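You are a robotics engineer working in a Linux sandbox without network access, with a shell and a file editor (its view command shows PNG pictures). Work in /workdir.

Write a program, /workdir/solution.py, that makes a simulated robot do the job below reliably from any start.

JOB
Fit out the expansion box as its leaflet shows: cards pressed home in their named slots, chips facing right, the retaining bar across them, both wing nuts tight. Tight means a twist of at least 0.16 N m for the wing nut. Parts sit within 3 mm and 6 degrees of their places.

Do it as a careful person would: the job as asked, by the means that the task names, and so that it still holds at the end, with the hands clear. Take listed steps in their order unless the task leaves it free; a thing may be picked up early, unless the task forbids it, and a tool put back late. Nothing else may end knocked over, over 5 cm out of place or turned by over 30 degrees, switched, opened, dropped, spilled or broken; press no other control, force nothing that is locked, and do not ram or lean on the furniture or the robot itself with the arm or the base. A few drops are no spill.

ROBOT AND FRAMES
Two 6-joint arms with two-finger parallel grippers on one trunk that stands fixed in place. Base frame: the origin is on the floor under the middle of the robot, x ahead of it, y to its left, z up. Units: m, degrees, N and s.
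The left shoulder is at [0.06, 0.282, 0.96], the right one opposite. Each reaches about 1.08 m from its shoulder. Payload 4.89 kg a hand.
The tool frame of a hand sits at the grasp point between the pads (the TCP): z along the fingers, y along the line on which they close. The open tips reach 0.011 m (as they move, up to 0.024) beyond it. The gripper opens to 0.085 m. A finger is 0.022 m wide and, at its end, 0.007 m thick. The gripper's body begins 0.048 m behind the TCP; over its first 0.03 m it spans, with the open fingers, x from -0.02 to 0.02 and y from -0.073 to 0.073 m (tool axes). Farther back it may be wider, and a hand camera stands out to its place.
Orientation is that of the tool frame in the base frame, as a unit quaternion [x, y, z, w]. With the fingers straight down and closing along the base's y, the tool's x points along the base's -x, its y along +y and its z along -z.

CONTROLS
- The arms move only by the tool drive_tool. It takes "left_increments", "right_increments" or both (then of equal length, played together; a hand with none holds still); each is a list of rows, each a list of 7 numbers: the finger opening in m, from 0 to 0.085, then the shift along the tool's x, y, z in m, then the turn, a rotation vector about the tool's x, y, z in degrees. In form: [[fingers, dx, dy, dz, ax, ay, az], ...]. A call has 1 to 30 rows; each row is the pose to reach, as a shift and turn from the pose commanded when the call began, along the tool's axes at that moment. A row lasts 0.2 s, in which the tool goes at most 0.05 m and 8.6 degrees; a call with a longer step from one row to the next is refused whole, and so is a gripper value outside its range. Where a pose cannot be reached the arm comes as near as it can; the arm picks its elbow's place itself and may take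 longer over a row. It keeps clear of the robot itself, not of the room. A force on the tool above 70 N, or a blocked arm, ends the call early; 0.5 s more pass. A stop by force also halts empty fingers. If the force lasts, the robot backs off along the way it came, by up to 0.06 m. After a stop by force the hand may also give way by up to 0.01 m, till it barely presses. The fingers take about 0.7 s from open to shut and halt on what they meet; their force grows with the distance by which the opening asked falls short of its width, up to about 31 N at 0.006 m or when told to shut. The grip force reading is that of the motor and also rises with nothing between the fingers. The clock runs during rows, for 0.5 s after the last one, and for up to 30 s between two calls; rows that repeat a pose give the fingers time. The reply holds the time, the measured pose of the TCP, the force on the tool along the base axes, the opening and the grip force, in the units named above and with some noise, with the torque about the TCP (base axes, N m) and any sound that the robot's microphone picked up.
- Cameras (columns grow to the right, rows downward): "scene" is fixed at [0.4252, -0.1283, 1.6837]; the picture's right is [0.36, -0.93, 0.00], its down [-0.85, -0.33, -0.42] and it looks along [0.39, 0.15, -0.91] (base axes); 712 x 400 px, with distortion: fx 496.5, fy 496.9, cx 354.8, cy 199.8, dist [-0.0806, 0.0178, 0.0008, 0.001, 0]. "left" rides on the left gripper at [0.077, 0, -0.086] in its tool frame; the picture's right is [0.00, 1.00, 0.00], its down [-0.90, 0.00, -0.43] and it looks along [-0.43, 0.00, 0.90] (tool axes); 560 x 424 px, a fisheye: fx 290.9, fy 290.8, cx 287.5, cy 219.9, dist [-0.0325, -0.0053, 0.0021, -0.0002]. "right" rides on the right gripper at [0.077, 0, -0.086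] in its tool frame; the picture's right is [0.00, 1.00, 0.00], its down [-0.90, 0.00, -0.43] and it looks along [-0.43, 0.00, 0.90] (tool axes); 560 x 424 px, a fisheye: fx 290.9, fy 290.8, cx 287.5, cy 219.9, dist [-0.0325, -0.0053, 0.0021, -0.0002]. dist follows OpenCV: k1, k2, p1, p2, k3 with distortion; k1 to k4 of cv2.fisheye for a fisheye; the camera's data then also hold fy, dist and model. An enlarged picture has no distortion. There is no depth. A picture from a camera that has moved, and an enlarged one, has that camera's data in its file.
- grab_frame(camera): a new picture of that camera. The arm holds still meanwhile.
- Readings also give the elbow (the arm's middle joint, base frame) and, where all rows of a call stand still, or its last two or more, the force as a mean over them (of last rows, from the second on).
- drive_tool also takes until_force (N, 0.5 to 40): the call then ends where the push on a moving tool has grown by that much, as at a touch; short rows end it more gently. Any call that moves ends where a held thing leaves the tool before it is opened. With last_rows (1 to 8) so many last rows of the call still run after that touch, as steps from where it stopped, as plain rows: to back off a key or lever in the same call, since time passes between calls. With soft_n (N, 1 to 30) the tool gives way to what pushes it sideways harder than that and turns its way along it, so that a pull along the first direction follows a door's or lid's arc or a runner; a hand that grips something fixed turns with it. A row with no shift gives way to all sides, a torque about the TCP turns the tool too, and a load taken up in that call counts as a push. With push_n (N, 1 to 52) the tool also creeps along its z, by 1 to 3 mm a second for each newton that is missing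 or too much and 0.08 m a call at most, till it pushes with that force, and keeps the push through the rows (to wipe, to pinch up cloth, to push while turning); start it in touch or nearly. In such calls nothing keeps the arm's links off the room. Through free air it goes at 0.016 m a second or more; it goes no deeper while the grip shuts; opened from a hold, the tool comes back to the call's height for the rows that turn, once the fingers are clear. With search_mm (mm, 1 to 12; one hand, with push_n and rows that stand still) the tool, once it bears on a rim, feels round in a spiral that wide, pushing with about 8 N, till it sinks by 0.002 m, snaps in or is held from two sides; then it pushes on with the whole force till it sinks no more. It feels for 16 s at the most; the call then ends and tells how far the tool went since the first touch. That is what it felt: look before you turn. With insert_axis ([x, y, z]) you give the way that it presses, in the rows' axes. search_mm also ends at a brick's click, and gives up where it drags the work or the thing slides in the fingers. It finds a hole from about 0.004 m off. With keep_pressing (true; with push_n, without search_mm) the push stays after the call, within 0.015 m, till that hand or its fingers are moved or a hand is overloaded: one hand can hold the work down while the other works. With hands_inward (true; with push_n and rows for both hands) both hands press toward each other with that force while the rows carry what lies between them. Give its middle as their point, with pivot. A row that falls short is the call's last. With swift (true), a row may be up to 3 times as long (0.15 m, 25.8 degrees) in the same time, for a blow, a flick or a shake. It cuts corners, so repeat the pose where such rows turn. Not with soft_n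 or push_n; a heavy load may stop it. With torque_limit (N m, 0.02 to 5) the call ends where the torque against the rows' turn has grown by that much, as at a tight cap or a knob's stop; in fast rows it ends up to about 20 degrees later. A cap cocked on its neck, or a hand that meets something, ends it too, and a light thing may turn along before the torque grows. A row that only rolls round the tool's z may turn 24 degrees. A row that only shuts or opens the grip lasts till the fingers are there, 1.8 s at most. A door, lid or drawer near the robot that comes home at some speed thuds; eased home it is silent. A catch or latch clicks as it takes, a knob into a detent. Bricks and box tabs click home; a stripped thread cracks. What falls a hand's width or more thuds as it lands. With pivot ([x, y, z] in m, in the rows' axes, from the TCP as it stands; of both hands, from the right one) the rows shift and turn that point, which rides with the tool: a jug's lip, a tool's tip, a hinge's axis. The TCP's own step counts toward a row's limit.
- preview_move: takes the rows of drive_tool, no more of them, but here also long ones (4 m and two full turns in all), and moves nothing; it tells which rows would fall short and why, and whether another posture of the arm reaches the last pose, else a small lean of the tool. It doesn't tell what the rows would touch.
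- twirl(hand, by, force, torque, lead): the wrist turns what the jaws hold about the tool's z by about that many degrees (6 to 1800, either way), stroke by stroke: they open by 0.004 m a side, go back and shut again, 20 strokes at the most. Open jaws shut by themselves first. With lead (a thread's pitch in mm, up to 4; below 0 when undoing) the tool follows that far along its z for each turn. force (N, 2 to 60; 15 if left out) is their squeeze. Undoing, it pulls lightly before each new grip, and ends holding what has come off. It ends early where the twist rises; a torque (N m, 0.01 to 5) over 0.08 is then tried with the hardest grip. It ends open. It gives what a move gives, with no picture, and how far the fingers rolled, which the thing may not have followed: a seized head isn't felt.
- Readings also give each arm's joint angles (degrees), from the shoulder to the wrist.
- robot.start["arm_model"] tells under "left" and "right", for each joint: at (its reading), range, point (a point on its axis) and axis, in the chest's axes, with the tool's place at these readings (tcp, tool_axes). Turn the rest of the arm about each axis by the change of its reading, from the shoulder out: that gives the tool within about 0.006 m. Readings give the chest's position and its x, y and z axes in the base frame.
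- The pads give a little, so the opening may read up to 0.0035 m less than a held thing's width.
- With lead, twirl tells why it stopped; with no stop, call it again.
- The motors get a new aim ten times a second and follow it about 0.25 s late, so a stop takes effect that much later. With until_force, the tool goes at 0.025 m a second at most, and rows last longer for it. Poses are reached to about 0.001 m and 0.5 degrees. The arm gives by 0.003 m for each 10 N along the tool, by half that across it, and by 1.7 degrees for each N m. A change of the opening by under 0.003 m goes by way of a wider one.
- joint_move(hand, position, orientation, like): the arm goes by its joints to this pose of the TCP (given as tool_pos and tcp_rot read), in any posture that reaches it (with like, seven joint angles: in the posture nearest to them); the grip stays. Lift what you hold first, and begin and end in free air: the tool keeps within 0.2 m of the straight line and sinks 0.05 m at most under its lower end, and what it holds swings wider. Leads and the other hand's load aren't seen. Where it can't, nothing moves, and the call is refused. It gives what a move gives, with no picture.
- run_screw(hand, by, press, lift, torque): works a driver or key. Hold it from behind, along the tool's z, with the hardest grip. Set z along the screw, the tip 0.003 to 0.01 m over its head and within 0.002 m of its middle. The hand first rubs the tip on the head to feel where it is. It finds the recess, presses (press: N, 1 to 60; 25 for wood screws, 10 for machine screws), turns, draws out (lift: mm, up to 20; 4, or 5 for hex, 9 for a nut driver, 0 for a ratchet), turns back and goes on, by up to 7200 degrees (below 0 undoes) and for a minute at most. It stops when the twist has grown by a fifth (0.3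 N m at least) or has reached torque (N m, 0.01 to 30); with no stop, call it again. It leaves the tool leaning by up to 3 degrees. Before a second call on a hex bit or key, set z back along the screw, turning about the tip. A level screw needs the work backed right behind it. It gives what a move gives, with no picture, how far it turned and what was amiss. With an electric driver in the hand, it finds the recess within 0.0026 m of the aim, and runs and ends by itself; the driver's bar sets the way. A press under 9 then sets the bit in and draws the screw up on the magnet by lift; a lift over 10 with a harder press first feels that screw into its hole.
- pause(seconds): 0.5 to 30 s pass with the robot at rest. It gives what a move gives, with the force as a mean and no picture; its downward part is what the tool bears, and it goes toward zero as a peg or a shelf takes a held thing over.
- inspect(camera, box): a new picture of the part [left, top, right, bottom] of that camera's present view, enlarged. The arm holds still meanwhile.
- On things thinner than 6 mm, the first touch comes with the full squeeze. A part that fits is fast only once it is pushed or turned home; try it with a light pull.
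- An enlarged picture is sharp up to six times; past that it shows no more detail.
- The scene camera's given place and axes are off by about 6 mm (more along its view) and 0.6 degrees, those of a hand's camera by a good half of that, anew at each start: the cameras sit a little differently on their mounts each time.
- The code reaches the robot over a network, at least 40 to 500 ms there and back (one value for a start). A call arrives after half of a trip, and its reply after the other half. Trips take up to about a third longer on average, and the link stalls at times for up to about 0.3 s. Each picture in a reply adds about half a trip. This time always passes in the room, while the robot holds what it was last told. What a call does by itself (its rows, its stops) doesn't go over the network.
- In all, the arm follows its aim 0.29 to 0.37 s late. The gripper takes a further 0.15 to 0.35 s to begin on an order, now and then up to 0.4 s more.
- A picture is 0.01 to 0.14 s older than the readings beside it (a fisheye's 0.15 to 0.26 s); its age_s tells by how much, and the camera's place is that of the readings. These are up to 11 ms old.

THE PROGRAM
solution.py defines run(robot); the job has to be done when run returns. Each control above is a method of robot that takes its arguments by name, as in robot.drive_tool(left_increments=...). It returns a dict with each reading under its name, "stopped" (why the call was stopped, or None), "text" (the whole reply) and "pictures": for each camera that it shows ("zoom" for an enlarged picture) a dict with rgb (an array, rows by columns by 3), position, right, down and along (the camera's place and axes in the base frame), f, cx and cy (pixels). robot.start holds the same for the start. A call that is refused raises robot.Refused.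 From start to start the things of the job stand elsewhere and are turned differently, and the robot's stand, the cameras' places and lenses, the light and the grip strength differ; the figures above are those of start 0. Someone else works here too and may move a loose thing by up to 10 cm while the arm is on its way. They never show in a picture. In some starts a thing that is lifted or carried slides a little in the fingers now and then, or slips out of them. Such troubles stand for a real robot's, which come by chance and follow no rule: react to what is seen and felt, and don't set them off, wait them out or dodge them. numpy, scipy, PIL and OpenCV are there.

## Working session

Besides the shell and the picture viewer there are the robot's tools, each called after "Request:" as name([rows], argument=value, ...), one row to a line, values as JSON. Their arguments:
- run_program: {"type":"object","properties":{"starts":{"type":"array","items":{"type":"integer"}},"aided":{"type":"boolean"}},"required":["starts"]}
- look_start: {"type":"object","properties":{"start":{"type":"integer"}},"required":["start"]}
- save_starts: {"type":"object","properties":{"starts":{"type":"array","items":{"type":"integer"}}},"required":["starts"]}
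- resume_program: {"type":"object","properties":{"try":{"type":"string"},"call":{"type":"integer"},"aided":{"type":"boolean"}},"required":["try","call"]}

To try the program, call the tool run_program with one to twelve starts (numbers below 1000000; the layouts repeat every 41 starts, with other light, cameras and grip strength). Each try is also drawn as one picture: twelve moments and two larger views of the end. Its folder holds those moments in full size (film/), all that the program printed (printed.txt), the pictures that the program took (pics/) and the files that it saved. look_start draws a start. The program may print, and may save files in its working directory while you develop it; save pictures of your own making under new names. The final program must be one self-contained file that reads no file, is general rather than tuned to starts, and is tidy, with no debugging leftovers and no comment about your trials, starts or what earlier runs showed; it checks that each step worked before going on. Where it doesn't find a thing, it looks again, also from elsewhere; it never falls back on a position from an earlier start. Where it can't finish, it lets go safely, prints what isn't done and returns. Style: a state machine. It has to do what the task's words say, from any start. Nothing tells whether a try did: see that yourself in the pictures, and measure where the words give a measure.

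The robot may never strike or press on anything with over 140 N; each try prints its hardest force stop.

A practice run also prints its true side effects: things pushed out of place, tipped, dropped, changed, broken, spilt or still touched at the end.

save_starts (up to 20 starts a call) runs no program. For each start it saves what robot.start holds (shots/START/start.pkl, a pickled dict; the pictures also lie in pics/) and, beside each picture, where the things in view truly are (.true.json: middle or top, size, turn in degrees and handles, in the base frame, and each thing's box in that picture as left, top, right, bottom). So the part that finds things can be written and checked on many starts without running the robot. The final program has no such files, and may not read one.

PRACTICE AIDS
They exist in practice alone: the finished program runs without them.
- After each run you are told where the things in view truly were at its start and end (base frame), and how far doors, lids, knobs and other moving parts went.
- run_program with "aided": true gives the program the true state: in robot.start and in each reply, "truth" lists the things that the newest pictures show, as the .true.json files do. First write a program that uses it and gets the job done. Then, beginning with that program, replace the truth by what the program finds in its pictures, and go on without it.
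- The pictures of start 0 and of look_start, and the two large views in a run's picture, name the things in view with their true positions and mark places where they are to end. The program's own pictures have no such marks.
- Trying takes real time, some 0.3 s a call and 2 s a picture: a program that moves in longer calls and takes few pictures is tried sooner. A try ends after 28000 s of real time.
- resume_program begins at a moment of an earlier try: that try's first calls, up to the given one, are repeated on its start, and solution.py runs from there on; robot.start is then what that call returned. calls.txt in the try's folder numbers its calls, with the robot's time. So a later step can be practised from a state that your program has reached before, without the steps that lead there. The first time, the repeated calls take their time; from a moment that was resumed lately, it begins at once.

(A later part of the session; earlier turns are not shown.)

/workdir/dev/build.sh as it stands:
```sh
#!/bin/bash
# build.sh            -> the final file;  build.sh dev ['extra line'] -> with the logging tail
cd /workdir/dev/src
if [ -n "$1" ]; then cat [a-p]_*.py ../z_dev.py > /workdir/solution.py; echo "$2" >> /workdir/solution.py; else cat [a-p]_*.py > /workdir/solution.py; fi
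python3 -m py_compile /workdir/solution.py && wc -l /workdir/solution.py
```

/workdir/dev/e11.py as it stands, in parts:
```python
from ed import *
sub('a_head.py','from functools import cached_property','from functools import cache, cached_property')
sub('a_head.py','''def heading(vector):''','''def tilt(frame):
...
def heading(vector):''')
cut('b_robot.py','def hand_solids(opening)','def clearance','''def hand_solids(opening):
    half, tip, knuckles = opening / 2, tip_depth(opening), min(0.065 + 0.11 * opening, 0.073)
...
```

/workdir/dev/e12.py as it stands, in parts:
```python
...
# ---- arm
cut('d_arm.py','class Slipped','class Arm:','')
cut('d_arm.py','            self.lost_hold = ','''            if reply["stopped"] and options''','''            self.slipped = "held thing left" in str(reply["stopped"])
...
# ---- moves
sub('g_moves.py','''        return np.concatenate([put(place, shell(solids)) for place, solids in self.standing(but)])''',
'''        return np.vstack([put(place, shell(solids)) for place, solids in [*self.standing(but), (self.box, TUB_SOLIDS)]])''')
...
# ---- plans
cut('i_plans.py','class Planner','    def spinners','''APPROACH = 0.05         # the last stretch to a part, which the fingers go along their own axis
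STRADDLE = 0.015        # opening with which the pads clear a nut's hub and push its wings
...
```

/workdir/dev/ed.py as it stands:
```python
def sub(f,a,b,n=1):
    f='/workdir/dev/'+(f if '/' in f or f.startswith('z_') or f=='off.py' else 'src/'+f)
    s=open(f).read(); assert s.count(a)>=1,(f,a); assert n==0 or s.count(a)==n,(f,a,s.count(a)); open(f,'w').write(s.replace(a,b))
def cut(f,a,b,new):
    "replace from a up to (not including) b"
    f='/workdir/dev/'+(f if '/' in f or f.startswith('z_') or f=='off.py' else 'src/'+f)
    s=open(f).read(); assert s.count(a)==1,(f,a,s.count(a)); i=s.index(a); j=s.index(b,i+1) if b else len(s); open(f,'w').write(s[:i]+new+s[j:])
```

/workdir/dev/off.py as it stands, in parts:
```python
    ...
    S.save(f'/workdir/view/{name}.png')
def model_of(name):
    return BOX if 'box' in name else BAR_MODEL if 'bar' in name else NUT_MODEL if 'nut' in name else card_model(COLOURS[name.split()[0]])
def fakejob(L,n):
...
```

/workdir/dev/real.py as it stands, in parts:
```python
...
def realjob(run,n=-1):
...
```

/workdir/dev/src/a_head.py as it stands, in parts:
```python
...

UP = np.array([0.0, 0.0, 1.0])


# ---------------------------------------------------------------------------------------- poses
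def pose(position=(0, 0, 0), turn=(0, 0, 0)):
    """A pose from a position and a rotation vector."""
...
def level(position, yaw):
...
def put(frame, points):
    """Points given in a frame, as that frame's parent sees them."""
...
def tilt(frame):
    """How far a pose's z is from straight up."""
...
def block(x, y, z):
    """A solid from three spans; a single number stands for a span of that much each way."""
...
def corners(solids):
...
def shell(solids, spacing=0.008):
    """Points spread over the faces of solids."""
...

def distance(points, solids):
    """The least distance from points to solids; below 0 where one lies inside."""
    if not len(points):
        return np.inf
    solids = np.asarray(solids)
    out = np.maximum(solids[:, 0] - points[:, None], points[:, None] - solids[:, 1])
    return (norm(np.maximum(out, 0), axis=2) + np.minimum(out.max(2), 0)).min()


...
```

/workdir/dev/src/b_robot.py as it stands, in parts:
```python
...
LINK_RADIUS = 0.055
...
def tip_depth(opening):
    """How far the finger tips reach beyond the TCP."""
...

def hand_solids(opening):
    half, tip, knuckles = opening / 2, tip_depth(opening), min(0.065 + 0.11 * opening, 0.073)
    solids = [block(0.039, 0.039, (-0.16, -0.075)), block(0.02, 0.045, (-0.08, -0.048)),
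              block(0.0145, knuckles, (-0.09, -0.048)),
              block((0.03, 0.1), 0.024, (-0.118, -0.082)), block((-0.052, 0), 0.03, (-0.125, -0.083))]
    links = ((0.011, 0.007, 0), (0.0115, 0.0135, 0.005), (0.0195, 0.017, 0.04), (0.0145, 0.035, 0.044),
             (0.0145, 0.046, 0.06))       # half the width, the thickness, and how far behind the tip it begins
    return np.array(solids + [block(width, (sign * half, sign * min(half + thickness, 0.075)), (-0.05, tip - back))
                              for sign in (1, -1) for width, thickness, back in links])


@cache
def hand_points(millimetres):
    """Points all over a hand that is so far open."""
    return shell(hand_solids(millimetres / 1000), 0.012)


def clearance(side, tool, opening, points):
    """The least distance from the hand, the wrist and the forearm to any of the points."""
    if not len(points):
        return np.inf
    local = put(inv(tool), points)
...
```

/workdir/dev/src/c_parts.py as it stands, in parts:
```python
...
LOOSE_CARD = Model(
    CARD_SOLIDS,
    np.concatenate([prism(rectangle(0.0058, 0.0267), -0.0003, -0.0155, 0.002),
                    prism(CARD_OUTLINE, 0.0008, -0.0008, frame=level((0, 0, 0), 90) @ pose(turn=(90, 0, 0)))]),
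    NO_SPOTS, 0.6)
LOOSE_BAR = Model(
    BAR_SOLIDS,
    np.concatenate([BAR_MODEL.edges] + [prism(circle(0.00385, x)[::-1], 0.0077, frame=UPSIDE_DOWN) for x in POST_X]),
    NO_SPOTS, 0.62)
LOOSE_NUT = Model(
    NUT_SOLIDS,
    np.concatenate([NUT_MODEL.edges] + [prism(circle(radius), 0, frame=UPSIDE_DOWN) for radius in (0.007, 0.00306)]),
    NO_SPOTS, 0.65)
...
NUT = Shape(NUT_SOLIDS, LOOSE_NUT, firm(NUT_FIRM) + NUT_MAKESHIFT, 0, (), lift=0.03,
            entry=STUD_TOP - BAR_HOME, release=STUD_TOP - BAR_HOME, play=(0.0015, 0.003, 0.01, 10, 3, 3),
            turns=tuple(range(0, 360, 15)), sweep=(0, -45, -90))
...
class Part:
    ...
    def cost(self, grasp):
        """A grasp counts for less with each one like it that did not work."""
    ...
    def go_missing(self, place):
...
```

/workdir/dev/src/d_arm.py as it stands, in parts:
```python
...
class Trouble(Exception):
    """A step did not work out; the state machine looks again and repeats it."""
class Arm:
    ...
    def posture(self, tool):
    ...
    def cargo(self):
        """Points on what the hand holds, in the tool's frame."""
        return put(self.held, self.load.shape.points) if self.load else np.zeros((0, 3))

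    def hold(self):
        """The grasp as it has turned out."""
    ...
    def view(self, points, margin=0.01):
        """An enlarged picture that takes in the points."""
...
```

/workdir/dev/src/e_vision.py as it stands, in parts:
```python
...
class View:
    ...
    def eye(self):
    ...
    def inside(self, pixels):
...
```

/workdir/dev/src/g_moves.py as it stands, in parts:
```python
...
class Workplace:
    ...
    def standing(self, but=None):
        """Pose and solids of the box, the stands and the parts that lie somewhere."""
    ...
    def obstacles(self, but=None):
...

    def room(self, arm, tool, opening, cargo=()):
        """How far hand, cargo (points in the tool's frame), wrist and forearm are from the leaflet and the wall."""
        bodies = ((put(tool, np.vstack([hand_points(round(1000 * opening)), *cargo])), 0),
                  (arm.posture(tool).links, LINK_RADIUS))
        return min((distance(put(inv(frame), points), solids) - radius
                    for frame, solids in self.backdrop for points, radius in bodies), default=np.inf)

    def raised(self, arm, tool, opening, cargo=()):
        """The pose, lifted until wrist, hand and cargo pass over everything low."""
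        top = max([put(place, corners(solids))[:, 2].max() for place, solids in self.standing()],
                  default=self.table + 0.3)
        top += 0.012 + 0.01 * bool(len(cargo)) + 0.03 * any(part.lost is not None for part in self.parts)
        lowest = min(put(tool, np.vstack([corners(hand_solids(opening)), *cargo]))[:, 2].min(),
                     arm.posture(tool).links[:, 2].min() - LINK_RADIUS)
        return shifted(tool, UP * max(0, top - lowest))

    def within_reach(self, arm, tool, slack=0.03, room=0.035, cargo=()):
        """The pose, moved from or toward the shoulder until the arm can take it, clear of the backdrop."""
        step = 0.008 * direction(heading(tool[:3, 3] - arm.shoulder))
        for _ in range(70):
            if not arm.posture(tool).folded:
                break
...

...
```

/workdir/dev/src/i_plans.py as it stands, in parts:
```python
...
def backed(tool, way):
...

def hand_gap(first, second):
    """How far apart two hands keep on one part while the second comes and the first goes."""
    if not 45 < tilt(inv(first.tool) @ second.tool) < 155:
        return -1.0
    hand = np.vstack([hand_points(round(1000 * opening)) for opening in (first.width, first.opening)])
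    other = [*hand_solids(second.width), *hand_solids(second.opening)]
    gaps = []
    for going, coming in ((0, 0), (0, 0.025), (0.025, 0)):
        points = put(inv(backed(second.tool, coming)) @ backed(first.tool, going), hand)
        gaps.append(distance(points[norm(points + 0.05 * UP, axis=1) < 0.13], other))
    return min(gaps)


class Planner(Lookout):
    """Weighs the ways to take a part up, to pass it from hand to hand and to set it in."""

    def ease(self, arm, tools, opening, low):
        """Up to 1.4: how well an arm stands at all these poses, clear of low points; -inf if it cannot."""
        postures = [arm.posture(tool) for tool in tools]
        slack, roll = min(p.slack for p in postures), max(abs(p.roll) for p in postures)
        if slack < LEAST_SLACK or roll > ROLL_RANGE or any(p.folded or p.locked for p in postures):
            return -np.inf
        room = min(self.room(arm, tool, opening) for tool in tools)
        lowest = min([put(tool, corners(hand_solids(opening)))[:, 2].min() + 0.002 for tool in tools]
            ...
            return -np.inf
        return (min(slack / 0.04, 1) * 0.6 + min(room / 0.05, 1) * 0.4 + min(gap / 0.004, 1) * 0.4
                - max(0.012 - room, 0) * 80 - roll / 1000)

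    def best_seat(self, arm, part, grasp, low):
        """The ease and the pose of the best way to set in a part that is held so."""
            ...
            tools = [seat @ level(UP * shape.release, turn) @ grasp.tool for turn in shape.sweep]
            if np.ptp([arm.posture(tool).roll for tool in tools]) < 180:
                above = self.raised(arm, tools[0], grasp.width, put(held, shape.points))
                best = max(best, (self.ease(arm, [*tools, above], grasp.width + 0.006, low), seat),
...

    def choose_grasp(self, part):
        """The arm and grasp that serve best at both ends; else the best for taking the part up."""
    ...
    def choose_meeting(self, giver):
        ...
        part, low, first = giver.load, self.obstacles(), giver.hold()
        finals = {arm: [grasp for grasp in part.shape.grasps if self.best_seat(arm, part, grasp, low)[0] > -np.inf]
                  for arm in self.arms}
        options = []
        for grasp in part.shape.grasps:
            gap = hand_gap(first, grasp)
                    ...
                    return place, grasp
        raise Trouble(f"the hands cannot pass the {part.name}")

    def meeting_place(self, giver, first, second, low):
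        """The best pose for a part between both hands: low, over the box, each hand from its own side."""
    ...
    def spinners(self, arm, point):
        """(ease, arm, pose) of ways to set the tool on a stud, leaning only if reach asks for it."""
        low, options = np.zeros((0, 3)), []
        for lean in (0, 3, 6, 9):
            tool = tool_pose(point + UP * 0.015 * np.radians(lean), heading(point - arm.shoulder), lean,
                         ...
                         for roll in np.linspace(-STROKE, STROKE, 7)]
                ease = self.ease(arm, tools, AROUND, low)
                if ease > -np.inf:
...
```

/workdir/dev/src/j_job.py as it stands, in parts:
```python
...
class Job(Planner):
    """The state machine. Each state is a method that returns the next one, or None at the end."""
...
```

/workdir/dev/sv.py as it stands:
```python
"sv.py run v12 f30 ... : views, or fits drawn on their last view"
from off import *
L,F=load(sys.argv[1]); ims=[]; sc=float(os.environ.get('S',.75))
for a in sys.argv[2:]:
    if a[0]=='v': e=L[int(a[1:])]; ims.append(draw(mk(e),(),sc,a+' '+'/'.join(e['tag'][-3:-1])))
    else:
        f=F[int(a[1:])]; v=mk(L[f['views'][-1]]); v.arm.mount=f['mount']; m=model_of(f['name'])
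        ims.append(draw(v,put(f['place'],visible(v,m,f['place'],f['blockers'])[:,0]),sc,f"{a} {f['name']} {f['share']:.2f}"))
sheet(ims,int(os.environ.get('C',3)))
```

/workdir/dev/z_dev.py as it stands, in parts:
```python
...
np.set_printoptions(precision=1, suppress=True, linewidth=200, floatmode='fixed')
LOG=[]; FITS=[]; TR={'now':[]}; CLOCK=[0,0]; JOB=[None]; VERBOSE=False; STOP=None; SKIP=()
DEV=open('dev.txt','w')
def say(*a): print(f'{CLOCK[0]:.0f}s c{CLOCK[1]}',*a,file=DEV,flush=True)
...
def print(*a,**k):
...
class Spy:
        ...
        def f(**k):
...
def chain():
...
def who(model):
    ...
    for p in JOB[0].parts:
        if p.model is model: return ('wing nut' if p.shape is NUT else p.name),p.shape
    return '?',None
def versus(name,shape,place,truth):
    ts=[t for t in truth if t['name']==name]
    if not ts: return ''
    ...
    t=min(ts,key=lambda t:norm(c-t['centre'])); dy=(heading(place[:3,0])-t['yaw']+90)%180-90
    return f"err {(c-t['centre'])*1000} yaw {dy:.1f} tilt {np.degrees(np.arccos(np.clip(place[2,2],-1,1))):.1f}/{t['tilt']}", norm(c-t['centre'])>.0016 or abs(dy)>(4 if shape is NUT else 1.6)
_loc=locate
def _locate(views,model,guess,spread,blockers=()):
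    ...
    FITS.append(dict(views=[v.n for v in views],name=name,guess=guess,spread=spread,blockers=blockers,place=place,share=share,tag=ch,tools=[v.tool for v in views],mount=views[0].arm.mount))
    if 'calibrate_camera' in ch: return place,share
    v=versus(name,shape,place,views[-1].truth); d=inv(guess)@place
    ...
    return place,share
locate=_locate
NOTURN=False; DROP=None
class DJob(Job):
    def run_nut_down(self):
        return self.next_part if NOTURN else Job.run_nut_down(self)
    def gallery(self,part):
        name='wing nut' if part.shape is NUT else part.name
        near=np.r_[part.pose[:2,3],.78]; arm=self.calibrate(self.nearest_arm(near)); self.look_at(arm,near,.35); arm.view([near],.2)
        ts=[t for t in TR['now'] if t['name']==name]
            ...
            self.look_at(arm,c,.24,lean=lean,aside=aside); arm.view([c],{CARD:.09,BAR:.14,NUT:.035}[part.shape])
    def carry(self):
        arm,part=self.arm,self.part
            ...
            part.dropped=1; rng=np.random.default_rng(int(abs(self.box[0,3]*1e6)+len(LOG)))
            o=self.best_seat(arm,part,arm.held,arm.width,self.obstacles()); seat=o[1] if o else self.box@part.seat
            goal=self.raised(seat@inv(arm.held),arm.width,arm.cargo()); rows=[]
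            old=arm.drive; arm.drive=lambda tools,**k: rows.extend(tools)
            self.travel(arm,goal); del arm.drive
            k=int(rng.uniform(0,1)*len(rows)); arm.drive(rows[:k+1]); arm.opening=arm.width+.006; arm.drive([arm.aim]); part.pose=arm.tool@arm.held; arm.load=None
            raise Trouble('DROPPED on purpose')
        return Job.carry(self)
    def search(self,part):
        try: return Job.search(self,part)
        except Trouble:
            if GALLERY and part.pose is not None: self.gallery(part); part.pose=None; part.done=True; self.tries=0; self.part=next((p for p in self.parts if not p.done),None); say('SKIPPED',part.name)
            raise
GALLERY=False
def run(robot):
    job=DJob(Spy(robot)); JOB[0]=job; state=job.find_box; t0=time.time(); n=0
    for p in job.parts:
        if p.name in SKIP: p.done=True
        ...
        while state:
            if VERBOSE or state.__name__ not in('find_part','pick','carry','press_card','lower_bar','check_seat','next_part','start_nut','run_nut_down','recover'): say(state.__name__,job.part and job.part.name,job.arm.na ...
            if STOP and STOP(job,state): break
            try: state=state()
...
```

```bash
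cd /workdir/dev; cat > e13.py <<'EOF'
from ed import *
sub('z_dev.py','''        if p.model is model: return ('wing nut' if p.shape is NUT else p.name),p.shape
''','''        if p.model is model: return ('wing nut' if p.shape is NUT else p.name),p.shape
    p=CUR[0]
    if p.shape.loose is model: return ('wing nut' if p.shape is NUT else p.name),p.shape
''')
sub('z_dev.py','LOG=[]; FITS=[];','CUR=[None]; LOG=[]; FITS=[];')
sub('z_dev.py','''norm(c-t['centre'])>.0016 or abs(dy)>(4 if shape is NUT else 1.6)''','''norm(c-t['centre'])>.002 or abs(dy)>(4 if shape is NUT else 1.6) and t['tilt']<10''')
sub('z_dev.py','''    if 'calibrate_camera' in ch: return''','''    FITS[-1]['loose']=bool(shape and model is shape.loose)
    if 'calibrate_camera' in ch or 'rated' in ch: return''')
sub('z_dev.py','''locate=_locate
''','''locate=_locate
_ll=locate_loose
def locate_loose(clues,shape,point,blockers,table):
    t0=time.time(); share,place=_ll(clues,shape,point,blockers,table); name=who(shape.loose)[0]; v=versus(name,shape,place,clues[-1].view.truth)
    FITS.append(dict(FITS[-1],place=place,share=share,guess=pose(point)))
    say(f'LOOSE fit{len(FITS)-1} v{clues[0].view.n}-{clues[-1].view.n}',name,f'share {share:.2f} at',point*1000,v and v[0],f'{time.time()-t0:.0f}s')
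    return share,place
''')
cut('z_dev.py','    def gallery(self','    def carry(self','''    def choose_grasp(self,part):
        CUR[0]=part; t0=time.time(); arm,g=Job.choose_grasp(self,part)
        if not g.firm or part.misses or tilt(part.pose)>4 or tilt(g.tool)<155 or time.time()-t0>8: say('grasp',part.name,arm.name,desc(g),f'world lean {180-tilt(part.pose@g.tool):.0f} {time.time()-t0:.0f}s')
        return arm,g
    def choose_meeting(self,giver):
        t0=time.time(); place,g=Job.choose_meeting(self,giver); say('meeting',place[:3,3]*1000,f'tilt {tilt(place):.0f}',desc(g),f'gap {hand_gap(giver.hold(),g)*1000:.0f} {time.time()-t0:.0f}s'); return place,g
    def take(self,arm,grasp,place):
        ok=Job.take(self,arm,grasp,place)
        if not ok or not grasp.firm: say('take',ok,f'width {arm.width*1000:.1f}/{grasp.width*1000:.1f}',arm.force)
        return ok
''')
sub('z_dev.py','NOTURN=False;','''def desc(g): return f'{"firm" if g.firm else "makeshift"} w{g.width*1000:.0f} at {put(g.tool,UP*tip_depth(g.width))*1000} lean {180-tilt(g.tool):.0f}'
NOTURN=False;''')
sub('z_dev.py','''            o=self.best_seat(arm,part,arm.held,arm.width,self.obstacles()); seat=o[1] if o else self.box@part.seat
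            goal=self.raised(seat''','''            seat=self.best_seat(arm,part,arm.hold(),self.obstacles())[1]; seat=self.box@part.seat if seat is None else seat
            goal=self.raised(arm,seat''')
sub('z_dev.py','part.pose=arm.tool@arm.held; arm.load=None','part.go_missing(arm.tool@arm.held); arm.load=None')
cut('z_dev.py','    def search(self,part)','GALLERY=False','''    def search(self,part):
        CUR[0]=part; place=Job.search(self,part)
        if place is None: say('NOT FOUND',part.name,[t for t in TR['now'] if t['name'] in part.name])
        return place
    def give_up(self):
        if not GALLERY or self.part is None or any(a.load for a in self.arms): return Job.give_up(self)
        say('SKIPPED',self.part.name); self.part.done=True; self.part.lost=None; self.tries=0; self.part=next((p for p in self.parts if not p.done),None)
        return self.find_part if self.part else self.finish
''')
sub('z_dev.py',"'start_nut','run_nut_down','recover')","'start_nut','run_nut_down','recover','take_stock')")
sub('z_dev.py',"            if STOP and","            CUR[0]=job.part\n            if STOP and")
sub('sv.py',"m=model_of(f['name'])","m=model_of(f['name'],f.get('loose'))") if False else None
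sub('./sv.py',"m=model_of(f['name'])","m=model_of(f['name'],f.get('loose'))")
sub('off.py','''def model_of(name):
''','''def model_of(name,loose=False):
    if loose: return LOOSE_BAR if 'bar' in name else LOOSE_NUT if 'nut' in name else LOOSE_CARD
''')
EOF
python3 e13.py; cat > t13.py <<'EOF'
"planner on random lying poses"
from real import *
j,L=realjob(sys.argv[1]); kind=sys.argv[2]; N=int(sys.argv[3]); rng=np.random.default_rng(1)
def desc(g): return f'{"firm" if g.firm else "make"} w{g.width*1000:.0f} at {(put(g.tool,UP*tip_depth(g.width))*1000).round()} lean {180-tilt(g.tool):.0f}'
k={'card':2,'bar':5,'edge':5,'nut':6,'up':6}[kind]
for p in j.parts[:k]: p.seated=True
p=j.parts[k]; j.part=p; low=j.obstacles(but=p); n=0
while n<N:
    R={'card':pose(turn=(0,rng.choice([87,-87]),0)),'bar':np.eye(4),'edge':pose(turn=(90,0,0)),'nut':pose(turn=(122,0,0)),'up':np.eye(4)}[kind]
    P=level(put(j.wall,(rng.uniform(-.4,.4),rng.uniform(-.38,-.08),0)),rng.uniform(0,360))@R; pts=put(P,shell(p.shape.solids)); P[2,3]+=j.table-pts[:,2].min()+(.002 if kind=='nut' else 0); pts=put(P,shell(p.shape.solids))
    d=np.sqrt(((pts[:,None,:2]-low[::3,:2])**2).sum(2).min())
    if d<.004 or d>.06 or distance(put(inv(j.backdrop[0][0]),pts),j.backdrop[0][1])<.002 or put(inv(j.backdrop[0][0]),pts)[:,1].max()>0 or distance(put(inv(j.box),pts),[block(.11,.06,1)])<0: continue
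    n+=1; p.pose=P; t0=time.time()
    for a in j.arms: a.load=None
    try: arm,g=j.choose_grasp(p)
    except Trouble as e: print(f'd {d:.3f}',P[:2,3],'NO GRASP'); continue
    s=f'd {d:.3f} {P[:2,3].round(2)} {arm.name[0]} {desc(g)} wl {180-tilt(P@g.tool):.0f} {time.time()-t0:.0f}s'
    for step in range(3):
        arm.load,arm.grasp,arm.held=p,g,inv(g.tool); arm.partner.load=None
        if j.best_seat(arm,p,g,j.obstacles())[0]>-np.inf: break
        t0=time.time()
        try: place,g2=j.choose_meeting(arm)
        except Trouble: s+=' NO MEETING'; break
        s+=f' -> {desc(g2)} gap {hand_gap(g,g2)*1000:.0f} at {(put(place,p.shape.middle)-j.box[:3,3]).round(2)} {time.time()-t0:.0f}s'; g=g2; arm=arm.partner
    print(s,flush=True)
EOF
python3 t13.py 032_start3 card 14
```

```text
d 0.040 [ 0.71 -0.42] r make w53 at [3. 0. 4.] lean 90 wl 3 0s -> firm w12 at [  0.   0. -33.] lean 0 gap 7 at [0.   0.   0.21] 11s
d 0.028 [0.67 0.12] l make w53 at [-3.  0.  4.] lean 90 wl 3 0s -> firm w12 at [  0.   0. -33.] lean 0 gap 7 at [0.   0.   0.21] 9s
d 0.011 [0.67 0.02] l make w16 at [ 2.  0. -8.] lean 90 wl 3 3s -> make w4 at [  0. -34. -62.] lean 60 gap 24 at [ 0.   -0.    0.21] 10s -> firm w12 at [  0.   0. -33.] lean 0 gap 26 at [0.   0.   0.22] 8s
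d 0.024 [0.82 0.33] l make w53 at [-3.  0.  4.] lean 90 wl 3 0s -> firm w12 at [  0.   0. -33.] lean 0 gap 7 at [0.   0.   0.21] 10s
d 0.038 [ 0.67 -0.38] r make w53 at [-3.  0.  4.] lean 90 wl 3 0s -> firm w12 at [  0.   0. -33.] lean 0 gap 7 at [0.   0.   0.19] 9s
d 0.025 [ 0.83 -0.43] r make w53 at [-3.  0.  4.] lean 90 wl 3 0s -> firm w12 at [  0.   0. -33.] lean 0 gap 7 at [0.   0.   0.19] 11s
d 0.008 [0.72 0.3 ] l make w53 at [3. 0. 4.] lean 90 wl 3 0s -> firm w12 at [  0.   0. -33.] lean 0 gap 7 at [0.   0.   0.19] 11s
d 0.032 [0.69 0.32] l make w53 at [3. 0. 4.] lean 90 wl 3 0s -> firm w12 at [  0.   0. -33.] lean 0 gap 7 at [0.   0.   0.19] 11s
d 0.027 [0.69 0.  ] l make w53 at [3. 0. 4.] lean 90 wl 3 0s -> firm w12 at [  0.   0. -33.] lean 0 gap 7 at [0.   0.   0.19] 9s
d 0.010 [0.78 0.29] l make w16 at [ 2.  0. -8.] lean 90 wl 3 1s -> make w4 at [  0. -34. -62.] lean 60 gap 24 at [ 0.   -0.    0.21] 11s -> firm w12 at [  0.   0. -33.] lean 0 gap 26 at [0.   0.   0.22] 8s
d 0.005 [ 0.68 -0.06] l make w16 at [-2.  0. -8.] lean 90 wl 3 1s -> make w4 at [  0.  34. -62.] lean 60 gap 24 at [ 0.   -0.    0.21] 9s -> firm w12 at [  0.   0. -33.] lean 0 gap 26 at [0.   0.   0.22] 6s
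d 0.015 [0.81 0.26] l make w53 at [3. 0. 4.] lean 90 wl 3 0s -> firm w12 at [  0.   0. -33.] lean 0 gap 7 at [0.   0.   0.19] 8s
d 0.012 [0.73 0.27] l make w53 at [3. 0. 4.] lean 90 wl 3 0s -> firm w12 at [  0.   0. -33.] lean 0 gap 7 at [0.   0.   0.19] 8s
d 0.025 [ 0.74 -0.43] r make w53 at [-3.  0.  4.] lean 90 wl 3 0s -> firm w12 at [  0.   0. -33.] lean 0 gap 7 at [0.   0.   0.19] 8s
```

```bash
cd /workdir/dev; (python3 t13.py 032_start3 bar 6; python3 t13.py 032_start3 edge 4) > /tmp/o1 2>&1 & (python3 t13.py 032_start3 nut 5; python3 t13.py 032_start3 up 10) > /tmp/o2 2>&1; wait; cat /tmp/o1 /tmp/o2
```

```text
Still running in the background as job /tmp/bash_jobs.1000/a406529aeea0 (pid 7168).
```

```bash
cat /tmp/o1 /tmp/o2; kill -- -$(cat /tmp/bash_jobs.1000/a406529aeea0/pid)
```

```text
d 0.018 [ 0.71 -0.42] r firm w20 at [ 0.  0. -6.] lean 0 wl 0 3s
d 0.030 [ 0.67 -0.1 ] l firm w20 at [75. -0. -6.] lean 0 wl 0 24s
d 0.031 [0.67 0.02] l firm w20 at [38. -0. -6.] lean 0 wl 0 19s
d 0.034 [ 0.74 -0.46] r firm w20 at [ 0.  0. -6.] lean 0 wl 0 5s
d 0.005 [0.72 0.3 ] l firm w20 at [ 0.  0. -6.] lean 0 wl 0 7s
d 0.023 [0.7  0.32] l firm w20 at [ 0.  0. -6.] lean 0 wl 0 8s
d 0.020 [ 0.71 -0.42] r make w8 at [-0. -5. -4.] lean 90 wl 0 0s -> firm w20 at [-42.   0. -12.] lean 10 gap 12 at [0.   0.   0.23] 58s
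d 0.032 [ 0.67 -0.1 ] l make w8 at [67. -5. -4.] lean 90 wl 0 2s -> firm w20 at [  0.   0. -13.] lean 0 gap 28 at [0.   0.   0.22] 51s
d 0.040 [0.67 0.02] l make w8 at [-0. -5. -4.] lean 90 wl 0 1s -> firm w20 at [-42.   0. -12.] lean 10 gap 12 at [-0.   -0.    0.18] 59s
d 0.036 [ 0.74 -0.46] r make w8 at [-0. -5. -4.] lean 90 wl 0 1s -> firm w20 at [-42.   0. -12.] lean 10 gap 12 at [0.   0.   0.23] 62s
d 0.045 [ 0.71 -0.42] r make w33 at [-0. -6.  8.] lean 120 wl 2 1s -> firm w13 at [0. 0. 2.] lean 0 gap 5 at [ 0.   -0.    0.19] 196s
d 0.040 [ 0.67 -0.1 ] l make w33 at [-0. -6.  8.] lean 120 wl 2 3s NO MEETING
d 0.027 [ 0.82 -0.44] r make w33 at [ 0.  1. 20.] lean 120 wl 2 1s -> firm w13 at [0. 0. 2.] lean 0 gap 5 at [ 0.   -0.    0.19] 190s
d 0.032 [0.83 0.31] l make w33 at [ 0.  1. 20.] lean 120 wl 2 1s NO MEETING
```

```bash
cd /workdir/dev; cat > e14.py <<'EOF'
from ed import *
cut('b_robot.py','def hand_solids(opening)',None,'''def hand_solids(opening):
    return hand_shape(round(opening, 3))[0]


def hand_points(opening):
    return hand_shape(round(opening, 3))[1]


@cache
def hand_shape(opening):
    """The solids of a hand and points all over them, in the tool's frame."""
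    half, tip, knuckles = opening / 2, tip_depth(opening), min(0.065 + 0.11 * opening, 0.073)
    solids = [block(0.039, 0.039, (-0.16, -0.075)), block(0.02, 0.045, (-0.08, -0.048)),
              block(0.0145, knuckles, (-0.09, -0.048)),
              block((0.03, 0.1), 0.024, (-0.118, -0.082)), block((-0.052, 0), 0.03, (-0.125, -0.083))]
    links = ((0.011, 0.007, 0), (0.0115, 0.0135, 0.005), (0.0195, 0.017, 0.04), (0.0145, 0.035, 0.044),
             (0.0145, 0.046, 0.06))       # half the width, the thickness, and how far behind the tip it begins
    solids += [block(width, (sign * half, sign * min(half + thickness, 0.075)), (-0.05, tip - back))
               for sign in (1, -1) for width, thickness, back in links]
    return np.array(solids), np.unique(shell(solids, 0.012), axis=0)
''')
sub('a_head.py','''def distance(points, solids):
    """The least distance from points to solids; below 0 where one lies inside."""
    if not len(points):
        return np.inf
    solids = np.asarray(solids)
    out = np.maximum(solids[:, 0] - points[:, None], points[:, None] - solids[:, 1])
    return (norm(np.maximum(out, 0), axis=2) + np.minimum(out.max(2), 0)).min()
''','''def distance(points, solids, most):
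    """The least distance from points to solids, up to a most; below 0 where one lies inside."""
    points = np.ascontiguousarray(points.T)
    for low, high in solids:
        out = np.maximum(low[:, None] - points, points - high[:, None])
        out = out[:, out.max(0) < most]
        most = (norm(np.maximum(out, 0), axis=0) + np.minimum(out.max(0), 0)).min(initial=most)
    return most
''')
cut('g_moves.py','    def room(self','    def raised','''    def room(self, arm, tool, opening, cargo=NO_POINTS):
        """How far hand, cargo (points in the tool's frame), wrist and forearm are from the leaflet and the wall."""
        bodies = (put(tool, np.vstack([hand_points(opening), cargo])), 0), (arm.posture(tool).links, LINK_RADIUS)
        return min((distance(put(inv(frame), points), solids, 0.05 + radius) - radius
                    for frame, solids in self.backdrop for points, radius in bodies), default=np.inf)

''')
sub('g_moves.py','def raised(self, arm, tool, opening, cargo=()):','def raised(self, arm, tool, opening, cargo=NO_POINTS):')
sub('g_moves.py','room=0.035, cargo=()):','room=0.035, cargo=NO_POINTS):')
sub('g_moves.py','np.vstack([corners(hand_solids(opening)), *cargo])','np.vstack([hand_points(opening), cargo])')
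sub('g_moves.py','max([put(place, corners(solids))[:, 2].max() for place, solids in self.standing()],','max([place[2, 3] + (solids * place[2, :3]).max(1).sum(1).max() for place, solids in self.standing()],')
sub('a_head.py','''UP = np.array([0.0, 0.0, 1.0])
''','''UP = np.array([0.0, 0.0, 1.0])
NO_POINTS = np.zeros((0, 3))
''')
sub('d_arm.py','if self.load else np.zeros((0, 3))','if self.load else NO_POINTS')
sub('i_plans.py','''        low, options = np.zeros((0, 3)), []
''','''        options = []
''')
sub('i_plans.py','AROUND, low)','AROUND, NO_POINTS)')
cut('i_plans.py','def hand_gap','class Planner','''def hand_gap(first, second):
    """How far apart two hands keep on one part while the second comes and the first goes."""
    if not 45 < tilt(inv(first.tool) @ second.tool) < 155:
        return -1.0
    hand = np.vstack([hand_points(first.width), hand_points(first.opening)])
    other, gap = [*hand_solids(second.width), *hand_solids(second.opening)], 0.018
    for going, coming in ((0, 0), (0, 0.025), (0.025, 0)):
        if gap > 0:
            gap = distance(put(inv(backed(second.tool, coming)) @ backed(first.tool, going), hand), other, gap)
    return gap


def clearance(tool, links, opening, points):
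    """The least distance from the hand, the wrist and the forearm to any of the points, up to 0.01."""
    local = put(inv(tool), points)
    near = (np.abs(local[:, 1]) < 0.085) & (np.abs(local[:, 0] - 0.024) < 0.086) & (local[:, 2] < 0.035)
    links = links[links[:, 2] < points[:, 2].max(initial=0) + LINK_RADIUS + 0.01]
    return min([distance(local[near], hand_solids(opening), 0.01)]
               + [norm(points - link, axis=1).min() - LINK_RADIUS for link in links])


''')
cut('i_plans.py','        room = min(self.room(arm','        return (min(slack','''        room = gap = np.inf
        for tool, p in zip(tools, postures):
            lowest = min(put(tool, hand_points(opening))[:, 2].min() + 0.002, p.links[:, 2].min() - LINK_RADIUS - 0.02)
            room = min(room, self.room(arm, tool, opening))
            gap = min(gap, lowest - self.table, clearance(tool, p.links, opening, low))
            if room < 0.003 or gap < 0.0005:
                return -np.inf
''')
cut('i_plans.py','        finals = {arm','        raise Trouble(f"the hands cannot','''
        @cache
        def final(arm, grasp):
            return self.best_seat(arm, part, grasp, low)[0] > -np.inf

        gaps = {grasp: hand_gap(first, grasp) for grasp in part.shape.grasps}
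        options = sorted((grasp for grasp in gaps if gaps[grasp] > 0.004), key=lambda grasp: (
            part.cost(grasp) - gaps[grasp] / 0.012 + abs(tilt(inv(first.tool) @ grasp.tool) - 90) / 90))
        at_once = (grasp for grasp in options if final(giver.partner, grasp))
        and_back = (grasp for grasp in options if any(
            final(giver, last) and hand_gap(grasp, last) > 0.004 for last in part.shape.grasps))
        for grasp in itertools.chain(at_once, and_back):
            place = self.meeting_place(giver, first, grasp, low)
            if place is not None:
                return place, grasp
''')
sub('i_plans.py','''            if np.ptp([arm.posture(tool).roll for tool in tools]) < 180:
''','''            if best[0] < 1.3 and np.ptp([arm.posture(tool).roll for tool in tools]) < 180:
''')
sub('./t13.py',"j.backdrop[0][1])<.002","j.backdrop[0][1],1)<.002")
sub('./t13.py',"[block(.11,.06,1)])<0","[block(.11,.06,1)],1)<0")
EOF
python3 e14.py; ./build.sh; timeout 200 python3 -m cProfile -s cumtime t13.py 032_start3 edge 2 | head -40
```

```text
1949 /workdir/solution.py
d 0.020 [ 0.71 -0.42] r make w8 at [-0. -5. -4.] lean 90 wl 0 0s -> firm w20 at [-40.   0.  -9.] lean 30 gap 14 at [0.   0.   0.21] 3s
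d 0.032 [ 0.67 -0.1 ] l make w8 at [67. -5. -4.] lean 90 wl 0 0s -> firm w20 at [  0.   0. -13.] lean 0 gap 18 at [0.   0.   0.22] 3s
         2494982 function calls (2478036 primitive calls) in 9.160 seconds

   Ordered by: cumulative time

   ncalls  tottime  percall  cumtime  percall filename:lineno(function)
    543/1    0.020    0.000    9.164    9.164 {built-in method builtins.exec}
        1    0.061    0.061    9.164    9.164 t13.py:1(<module>)
        2    0.011    0.006    5.632    2.816 i_plans.py:88(choose_meeting)
     1402    0.082    0.000    5.454    0.004 i_plans.py:15(hand_gap)
       72    0.011    0.000    4.946    0.069 __init__.py:1(<module>)
     3100    3.096    0.001    4.637    0.001 a_head.py:98(distance)
    651/2    0.012    0.000    2.351    1.175 <frozen importlib._bootstrap>:1349(_find_and_load)
    649/2    0.008    0.000    2.350    1.175 <frozen importlib._bootstrap>:1304(_find_and_load_unlocked)
    619/2    0.006    0.000    2.350    1.175 <frozen importlib._bootstrap>:911(_load_unlocked)
    506/2    0.005    0.000    2.350    1.175 <frozen importlib._bootstrap_external>:1017(exec_module)
   1531/6    0.007    0.000    2.349    0.391 <frozen importlib._bootstrap>:480(_call_with_frames_removed)
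        1    0.000    0.000    2.347    2.347 real.py:1(<module>)
        1    0.002    0.002    2.342    2.342 off.py:1(<module>)
        1    0.000    0.000    1.584    1.584 a_head.py:1(<module>)
   512/47    0.002    0.000    1.576    0.034 {built-in method builtins.__import__}
  871/599    0.003    0.000    1.138    0.002 <frozen importlib._bootstrap>:1398(_handle_fromlist)
   333590    1.051    0.000    1.051    0.000 {method 'reduce' of 'numpy.ufunc' objects}
    91/51    0.000    0.000    0.923    0.018 <frozen importlib._bootstrap_external>:1323(exec_module)
    91/51    0.045    0.000    0.921    0.018 {built-in method _imp.exec_dynamic}
        1    0.000    0.000    0.742    0.742 real.py:2(realjob)
   164256    0.104    0.000    0.739    0.000 {method 'max' of 'numpy.ndarray' objects}
    84314    0.374    0.000    0.651    0.000 _linalg.py:2623(norm)
   164256    0.050    0.000    0.635    0.000 _methods.py:41(_amax)
  619/610    0.003    0.000    0.579    0.001 <frozen importlib._bootstrap>:806(module_from_spec)
    91/88    0.001    0.000    0.544    0.006 <frozen importlib._bootstrap_external>:1315(create_module)
    91/88    0.506    0.006    0.540    0.006 {built-in method _imp.create_dynamic}
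        1    0.000    0.000    0.524    0.524 _kdtree.py:1(<module>)
      506    0.017    0.000    0.513    0.001 <frozen importlib._bootstrap_external>:1090(get_code)
        2    0.000    0.000    0.453    0.226 _base.py:1(<module>)
        1    0.000    0.000    0.438    0.438 _sputils.py:1(<module>)
        2    0.000    0.000    0.435    0.217 _util.py:1(<module>)
        1    0.000    0.000    0.430    0.430 _array_api.py:1(<module>)
        1    0.000    0.000    0.417    0.417 h_looks.py:32(fence_off)
```

```bash
cd /workdir/dev; cat > t14.py <<'EOF'
from real import *
def desc(g): return f'{"" if g.firm else "MAKE "}{put(g.tool,UP*tip_depth(g.width))[2]*1000:.0f}/{180-tilt(g.tool):.0f}'
for run in sys.argv[1:]:
    try: j,L=realjob(run)
    except Exception as e: print(run,'x',repr(e)); continue
    s=run
    for p in j.parts:
        t0=time.time()
        try:
            arm,g=j.choose_grasp(p); j.arm=arm; e=j.best_seat(arm,p,g,j.obstacles(but=p))[0]
            s+=f' | {arm.name[0]} {desc(g)} e{e:.1f} {time.time()-t0:.0f}s'
            if e==-np.inf:
                arm.load,arm.grasp,arm.held=p,g,inv(g.tool); place,g2=j.choose_meeting(arm); s+=f' -> {desc(g2)} gap {hand_gap(g,g2)*1000:.0f}'; arm.load=None
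        except Trouble as t: s+=' | NONE'
        p.seated=True
    print(s,flush=True)
EOF
python3 t14.py 032_start{11,12,16,20} > /tmp/o1 2>&1 & python3 t14.py 032_start{3,37,5,9} 031_start{13,15} > /tmp/o2 2>&1; wait; cat /tmp/o1 /tmp/o2
```

```text
032_start11 | r -22/15 e1.4 1s | l -33/10 e1.3 1s | r -33/10 e1.3 0s | r -33/10 e1.4 0s | r -33/0 e-inf 2s -> MAKE -50/90 gap 18 | l -13/0 e1.2 1s | l 7/40 e1.3 1s | l 2/5 e1.3 1s
032_start12 | r -21/20 e1.4 1s | r -33/10 e1.2 0s | r -33/5 e1.3 0s | r -33/0 e1.3 0s | r -22/0 e1.2 1s | r -10/20 e1.3 1s | l 4/15 e1.2 2s | l 7/40 e1.1 7s
032_start16 | r -22/5 e1.4 1s | r -33/0 e1.2 0s | r -33/0 e1.4 0s | r -33/0 e1.4 0s | r -22/0 e1.2 1s | l -13/0 e1.1 1s | l 5/20 e1.3 1s | l 5/20 e1.3 2s
032_start20 | r -22/0 e1.4 0s | r -33/0 e1.2 0s | r -33/0 e1.4 0s | r -33/0 e1.4 0s | r -28/0 e1.1 1s | r -13/0 e1.1 1s | l 2/0 e1.3 0s | l 2/0 e1.3 0s
032_start3 | r -22/15 e1.4 1s | r -33/5 e1.1 1s | r -33/0 e1.4 0s | r -33/0 e1.4 0s | r -22/0 e1.2 1s | l -13/0 e1.1 1s | l 5/20 e1.3 1s | l 4/15 e1.3 2s
032_start37 | l -26/25 e1.2 1s | l -33/5 e1.2 0s | r -33/10 e1.3 0s | r -33/5 e1.4 0s | r -28/0 e1.1 1s | l -13/0 e1.1 1s | l 2/5 e1.3 0s | l 2/0 e1.3 0s
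032_start5 | r -22/5 e1.4 1s | r -33/0 e1.2 0s | r -33/0 e1.4 0s | r -33/0 e1.4 0s | r -22/0 e1.2 1s | l -13/0 e1.1 1s | l 2/0 e1.3 0s | l 2/0 e1.3 0s
032_start9 | r -22/0 e1.4 1s | r -33/0 e1.2 0s | r -33/0 e1.4 0s | r -33/0 e1.4 0s | r -28/0 e1.1 1s | l -13/0 e1.1 1s | l 2/5 e1.3 0s | l 6/30 e1.2 4s
031_start13 x IndexError('list index out of range')
031_start15 x IndexError('list index out of range')
```

```bash
cd /workdir/dev; ./build.sh dev 'NOTURN=True; GALLERY=True; TRIES=7; DROP=lambda p: p.shape is not NUT'
```

```text
2064 /workdir/solution.py
```

Request:
run_program(starts=[11,3,5,6], aided=true)

```text
start 11: the program ran to its end; ended at 1218 s after 748 calls; force stops 0; side effects: xb disk on the floor; xb printer was dropped, not set down; xb memory was dropped, not set down; xb video was dropped, not set down; xb bar was dropped, not set down; picture: runs/033_start11/film.png
truly, at the start (base frame, m): expansion box middle [0.789, 0.1, 0.8], turned -65.0 degrees; retaining bar middle [0.812, 0.352, 0.759], turned -10.0 degrees; memory card middle [0.792, -0.234, 0.788], turned -84.0 degrees; video card middle [0.781, -0.124, 0.788], turned 96.0 degrees; sound card middle [0.796, -0.27, 0.788], turned -84.0 degrees; disk card middle [0.785, -0.162, 0.788], turned -84.0 degrees; printer card middle [0.788, -0.196, 0.788], turned 96.0 degrees; wing nut middle [0.743, 0.432, 0.748], turned -69.0 degrees; wing nut middle [0.983, 0.366, 0.748], turned 23.0 degrees; card holder middle [0.789, -0.197, 0.752], turned -84.0 degrees
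truly, at the end (base frame, m): expansion box middle [0.789, 0.1, 0.8], turned -65.0 degrees; retaining bar middle [0.797, 0.104, 0.849], turned -65.0 degrees; memory card middle [0.766, 0.168, 0.801], turned -65.0 degrees; video card middle [0.781, 0.136, 0.801], turned -65.0 degrees; sound card middle [0.797, 0.103, 0.801], turned -65.0 degrees; disk card middle [0.677, -0.499, 0.005], turned 105.0 degrees; printer card middle [0.873, -0.058, 0.744], turned -158.0 degrees; wing nut middle [0.841, 0.009, 0.867], turned -170.0 degrees; wing nut middle [0.752, 0.197, 0.867], turned 10.0 degrees; microswitch middle [0.583, -0.54, 0.745], turned 70.0 degrees; microswitch middle [0.574, -0.609, 0.745], turned -165.0 degrees; microswitch middle [0.635, -0.601, 0.745], turned 10.0 degrees
16 troubles; left: [] [1217.6, 748] 158 views 887s real

start 3: the program ran to its end; ended at 1129 s after 746 calls; force stops 0; side effects: xb sound on the floor; picture: runs/033_start3/film.png
truly, at the start (base frame, m): expansion box middle [0.799, -0.015, 0.8], turned -97.0 degrees; retaining bar middle [0.776, 0.179, 0.759], turned 4.0 degrees; memory card middle [0.801, -0.34, 0.788], turned -86.0 degrees; video card middle [0.793, -0.23, 0.788], turned 94.0 degrees; sound card middle [0.803, -0.376, 0.788], turned -86.0 degrees; disk card middle [0.795, -0.268, 0.788], turned -86.0 degrees; printer card middle [0.798, -0.302, 0.788], turned 94.0 degrees; wing nut middle [0.782, 0.342, 0.748], turned 32.0 degrees; wing nut middle [0.979, 0.222, 0.748], turned 35.0 degrees; bar rest middle [0.776, 0.179, 0.747], turned -86.0 degrees; card holder middle [0.798, -0.303, 0.752], turned -86.0 degrees; expansion box leaflet middle [0.968, -0.065, 0.889], turned -90.0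 degrees; microswitch middle [0.583, -0.69, 0.745], turned 70.0 degrees
truly, at the end (base frame, m): expansion box middle [0.8, -0.014, 0.8], turned -97.0 degrees; retaining bar middle [0.807, -0.016, 0.849], turned -97.0 degrees; memory card middle [0.816, 0.056, 0.802], turned -96.0 degrees; video card middle [0.812, 0.02, 0.801], turned -96.0 degrees; sound card middle [0.824, -0.267, 0.005], turned -136.0 degrees; disk card middle [0.804, -0.051, 0.801], turned -97.0 degrees; printer card middle [0.8, -0.087, 0.801], turned -96.0 degrees; wing nut middle [0.796, -0.119, 0.867], turned 8.0 degrees; wing nut middle [0.82, 0.088, 0.867], turned -7.0 degrees; folded club t-shirt middle [0.532, 0.588, 0.771], turned -89.0 degrees; folded club t-shirt middle [0.535, 0.592, 0.75], turned -91.0 degrees
10 troubles; left: [] [1129.1, 746] 153 views 831s real

start 5: the program ran to its end; ended at 1106 s after 690 calls; force stops 0; side effects: xb printer was dropped, not set down; xb bar was dropped, not set down; xb disk was dropped, not set down; xb sound was dropped, not set down; picture: runs/033_start5/film.png
truly, at the start (base frame, m): expansion box middle [0.712, 0.066, 0.8], turned -87.0 degrees; retaining bar middle [0.764, 0.288, 0.759], turned -5.0 degrees; memory card middle [0.8, -0.25, 0.788], turned -77.0 degrees; video card middle [0.775, -0.142, 0.788], turned 103.0 degrees; sound card middle [0.807, -0.285, 0.788], turned -77.0 degrees; disk card middle [0.784, -0.18, 0.788], turned -77.0 degrees; printer card middle [0.791, -0.212, 0.788], turned 103.0 degrees; wing nut middle [0.788, 0.44, 0.748], turned 0.0 degrees; wing nut middle [0.699, 0.42, 0.748], turned 35.0 degrees; card holder middle [0.791, -0.214, 0.752], turned -77.0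 degrees; bar rest middle [0.764, 0.288, 0.747], turned -95.0 degrees; expansion box leaflet middle [0.94, 0.04, 0.889], turned -89.0 degrees
truly, at the end (base frame, m): expansion box middle [0.712, 0.066, 0.8], turned -87.0 degrees; retaining bar middle [0.721, 0.066, 0.849], turned -87.0 degrees; memory card middle [0.716, 0.139, 0.801], turned -87.0 degrees; video card middle [0.726, 0.103, 0.798], turned -86.0 degrees; sound card middle [0.721, 0.067, 0.801], turned -87.0 degrees; disk card middle [0.723, 0.031, 0.801], turned -87.0 degrees; printer card middle [0.725, -0.006, 0.801], turned -87.0 degrees; wing nut middle [0.727, -0.037, 0.867], turned -177.0 degrees; wing nut middle [0.715, 0.17, 0.867], turned -11.0 degrees; folded club t-shirt middle [0.482, 0.688, 0.771], turned -89.0 degrees; folded club t-shirt middle [0.485, 0.692, 0.75], turned -91.0 degrees; microswitch middle [0.533, -0.59, 0.745], turned 70.0 degrees; microswitch middle [0.524, -0.659, 0.745], turned -165.0 degrees
13 troubles; left: [] [1105.4, 690] 136 views 785s real

start 6: the program ran to its end; ended at 1447 s after 828 calls; force stops 0; side effects: none; picture: runs/033_start6/film.png
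truly, at the start (base frame, m): expansion box middle [0.51, -0.491, 0.8], turned -139.0 degrees; retaining bar middle [0.723, -0.364, 0.759], turned -49.0 degrees; memory card middle [0.263, -0.713, 0.788], turned -140.0 degrees; video card middle [0.347, -0.642, 0.788], turned 40.0 degrees; sound card middle [0.235, -0.736, 0.788], turned -140.0 degrees; disk card middle [0.318, -0.666, 0.788], turned -140.0 degrees; printer card middle [0.292, -0.688, 0.788], turned 40.0 degrees; wing nut middle [0.643, -0.226, 0.748], turned -46.0 degrees; wing nut middle [0.728, -0.201, 0.748], turned -110.0 degrees; stick shaft middle [-0.04, -0.957, 0.788], turned -135.0 degrees; card holder middle [0.291, -0.689, 0.752], turned -140.0 degrees; gate plate middle [-0.068, -0.929, 0.761], turned -135.0 degrees; parts rest middle [-0.055, -0.942, 0.749], turned -135.0 degrees
truly, at the end (base frame, m): expansion box middle [0.51, -0.49, 0.8], turned -139.0 degrees; retaining bar middle [0.515, -0.496, 0.849], turned 41.0 degrees; memory card middle [0.162, -0.747, 0.756], turned -140.0 degrees; video card middle [0.543, -0.473, 0.801], turned -139.0 degrees; sound card middle [0.515, -0.497, 0.801], turned -139.0 degrees; disk card middle [-0.172, -0.154, 0.051], turned 46.0 degrees; printer card middle [0.388, -0.581, 0.768], turned -140.0 degrees; wing nut middle [0.594, -0.429, 0.867], turned 161.0 degrees; wing nut middle [0.437, -0.565, 0.867], turned 131.0 degrees; stick shaft middle [-0.04, -0.957, 0.788], turned -135.0 degrees; card holder middle [0.294, -0.687, 0.752], turned -140.0 degrees; gate plate middle [-0.068, -0.929, 0.761], turned -135.0 degrees
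24 troubles; left: [] [1446.8, 828] 186 views 1134s real
```

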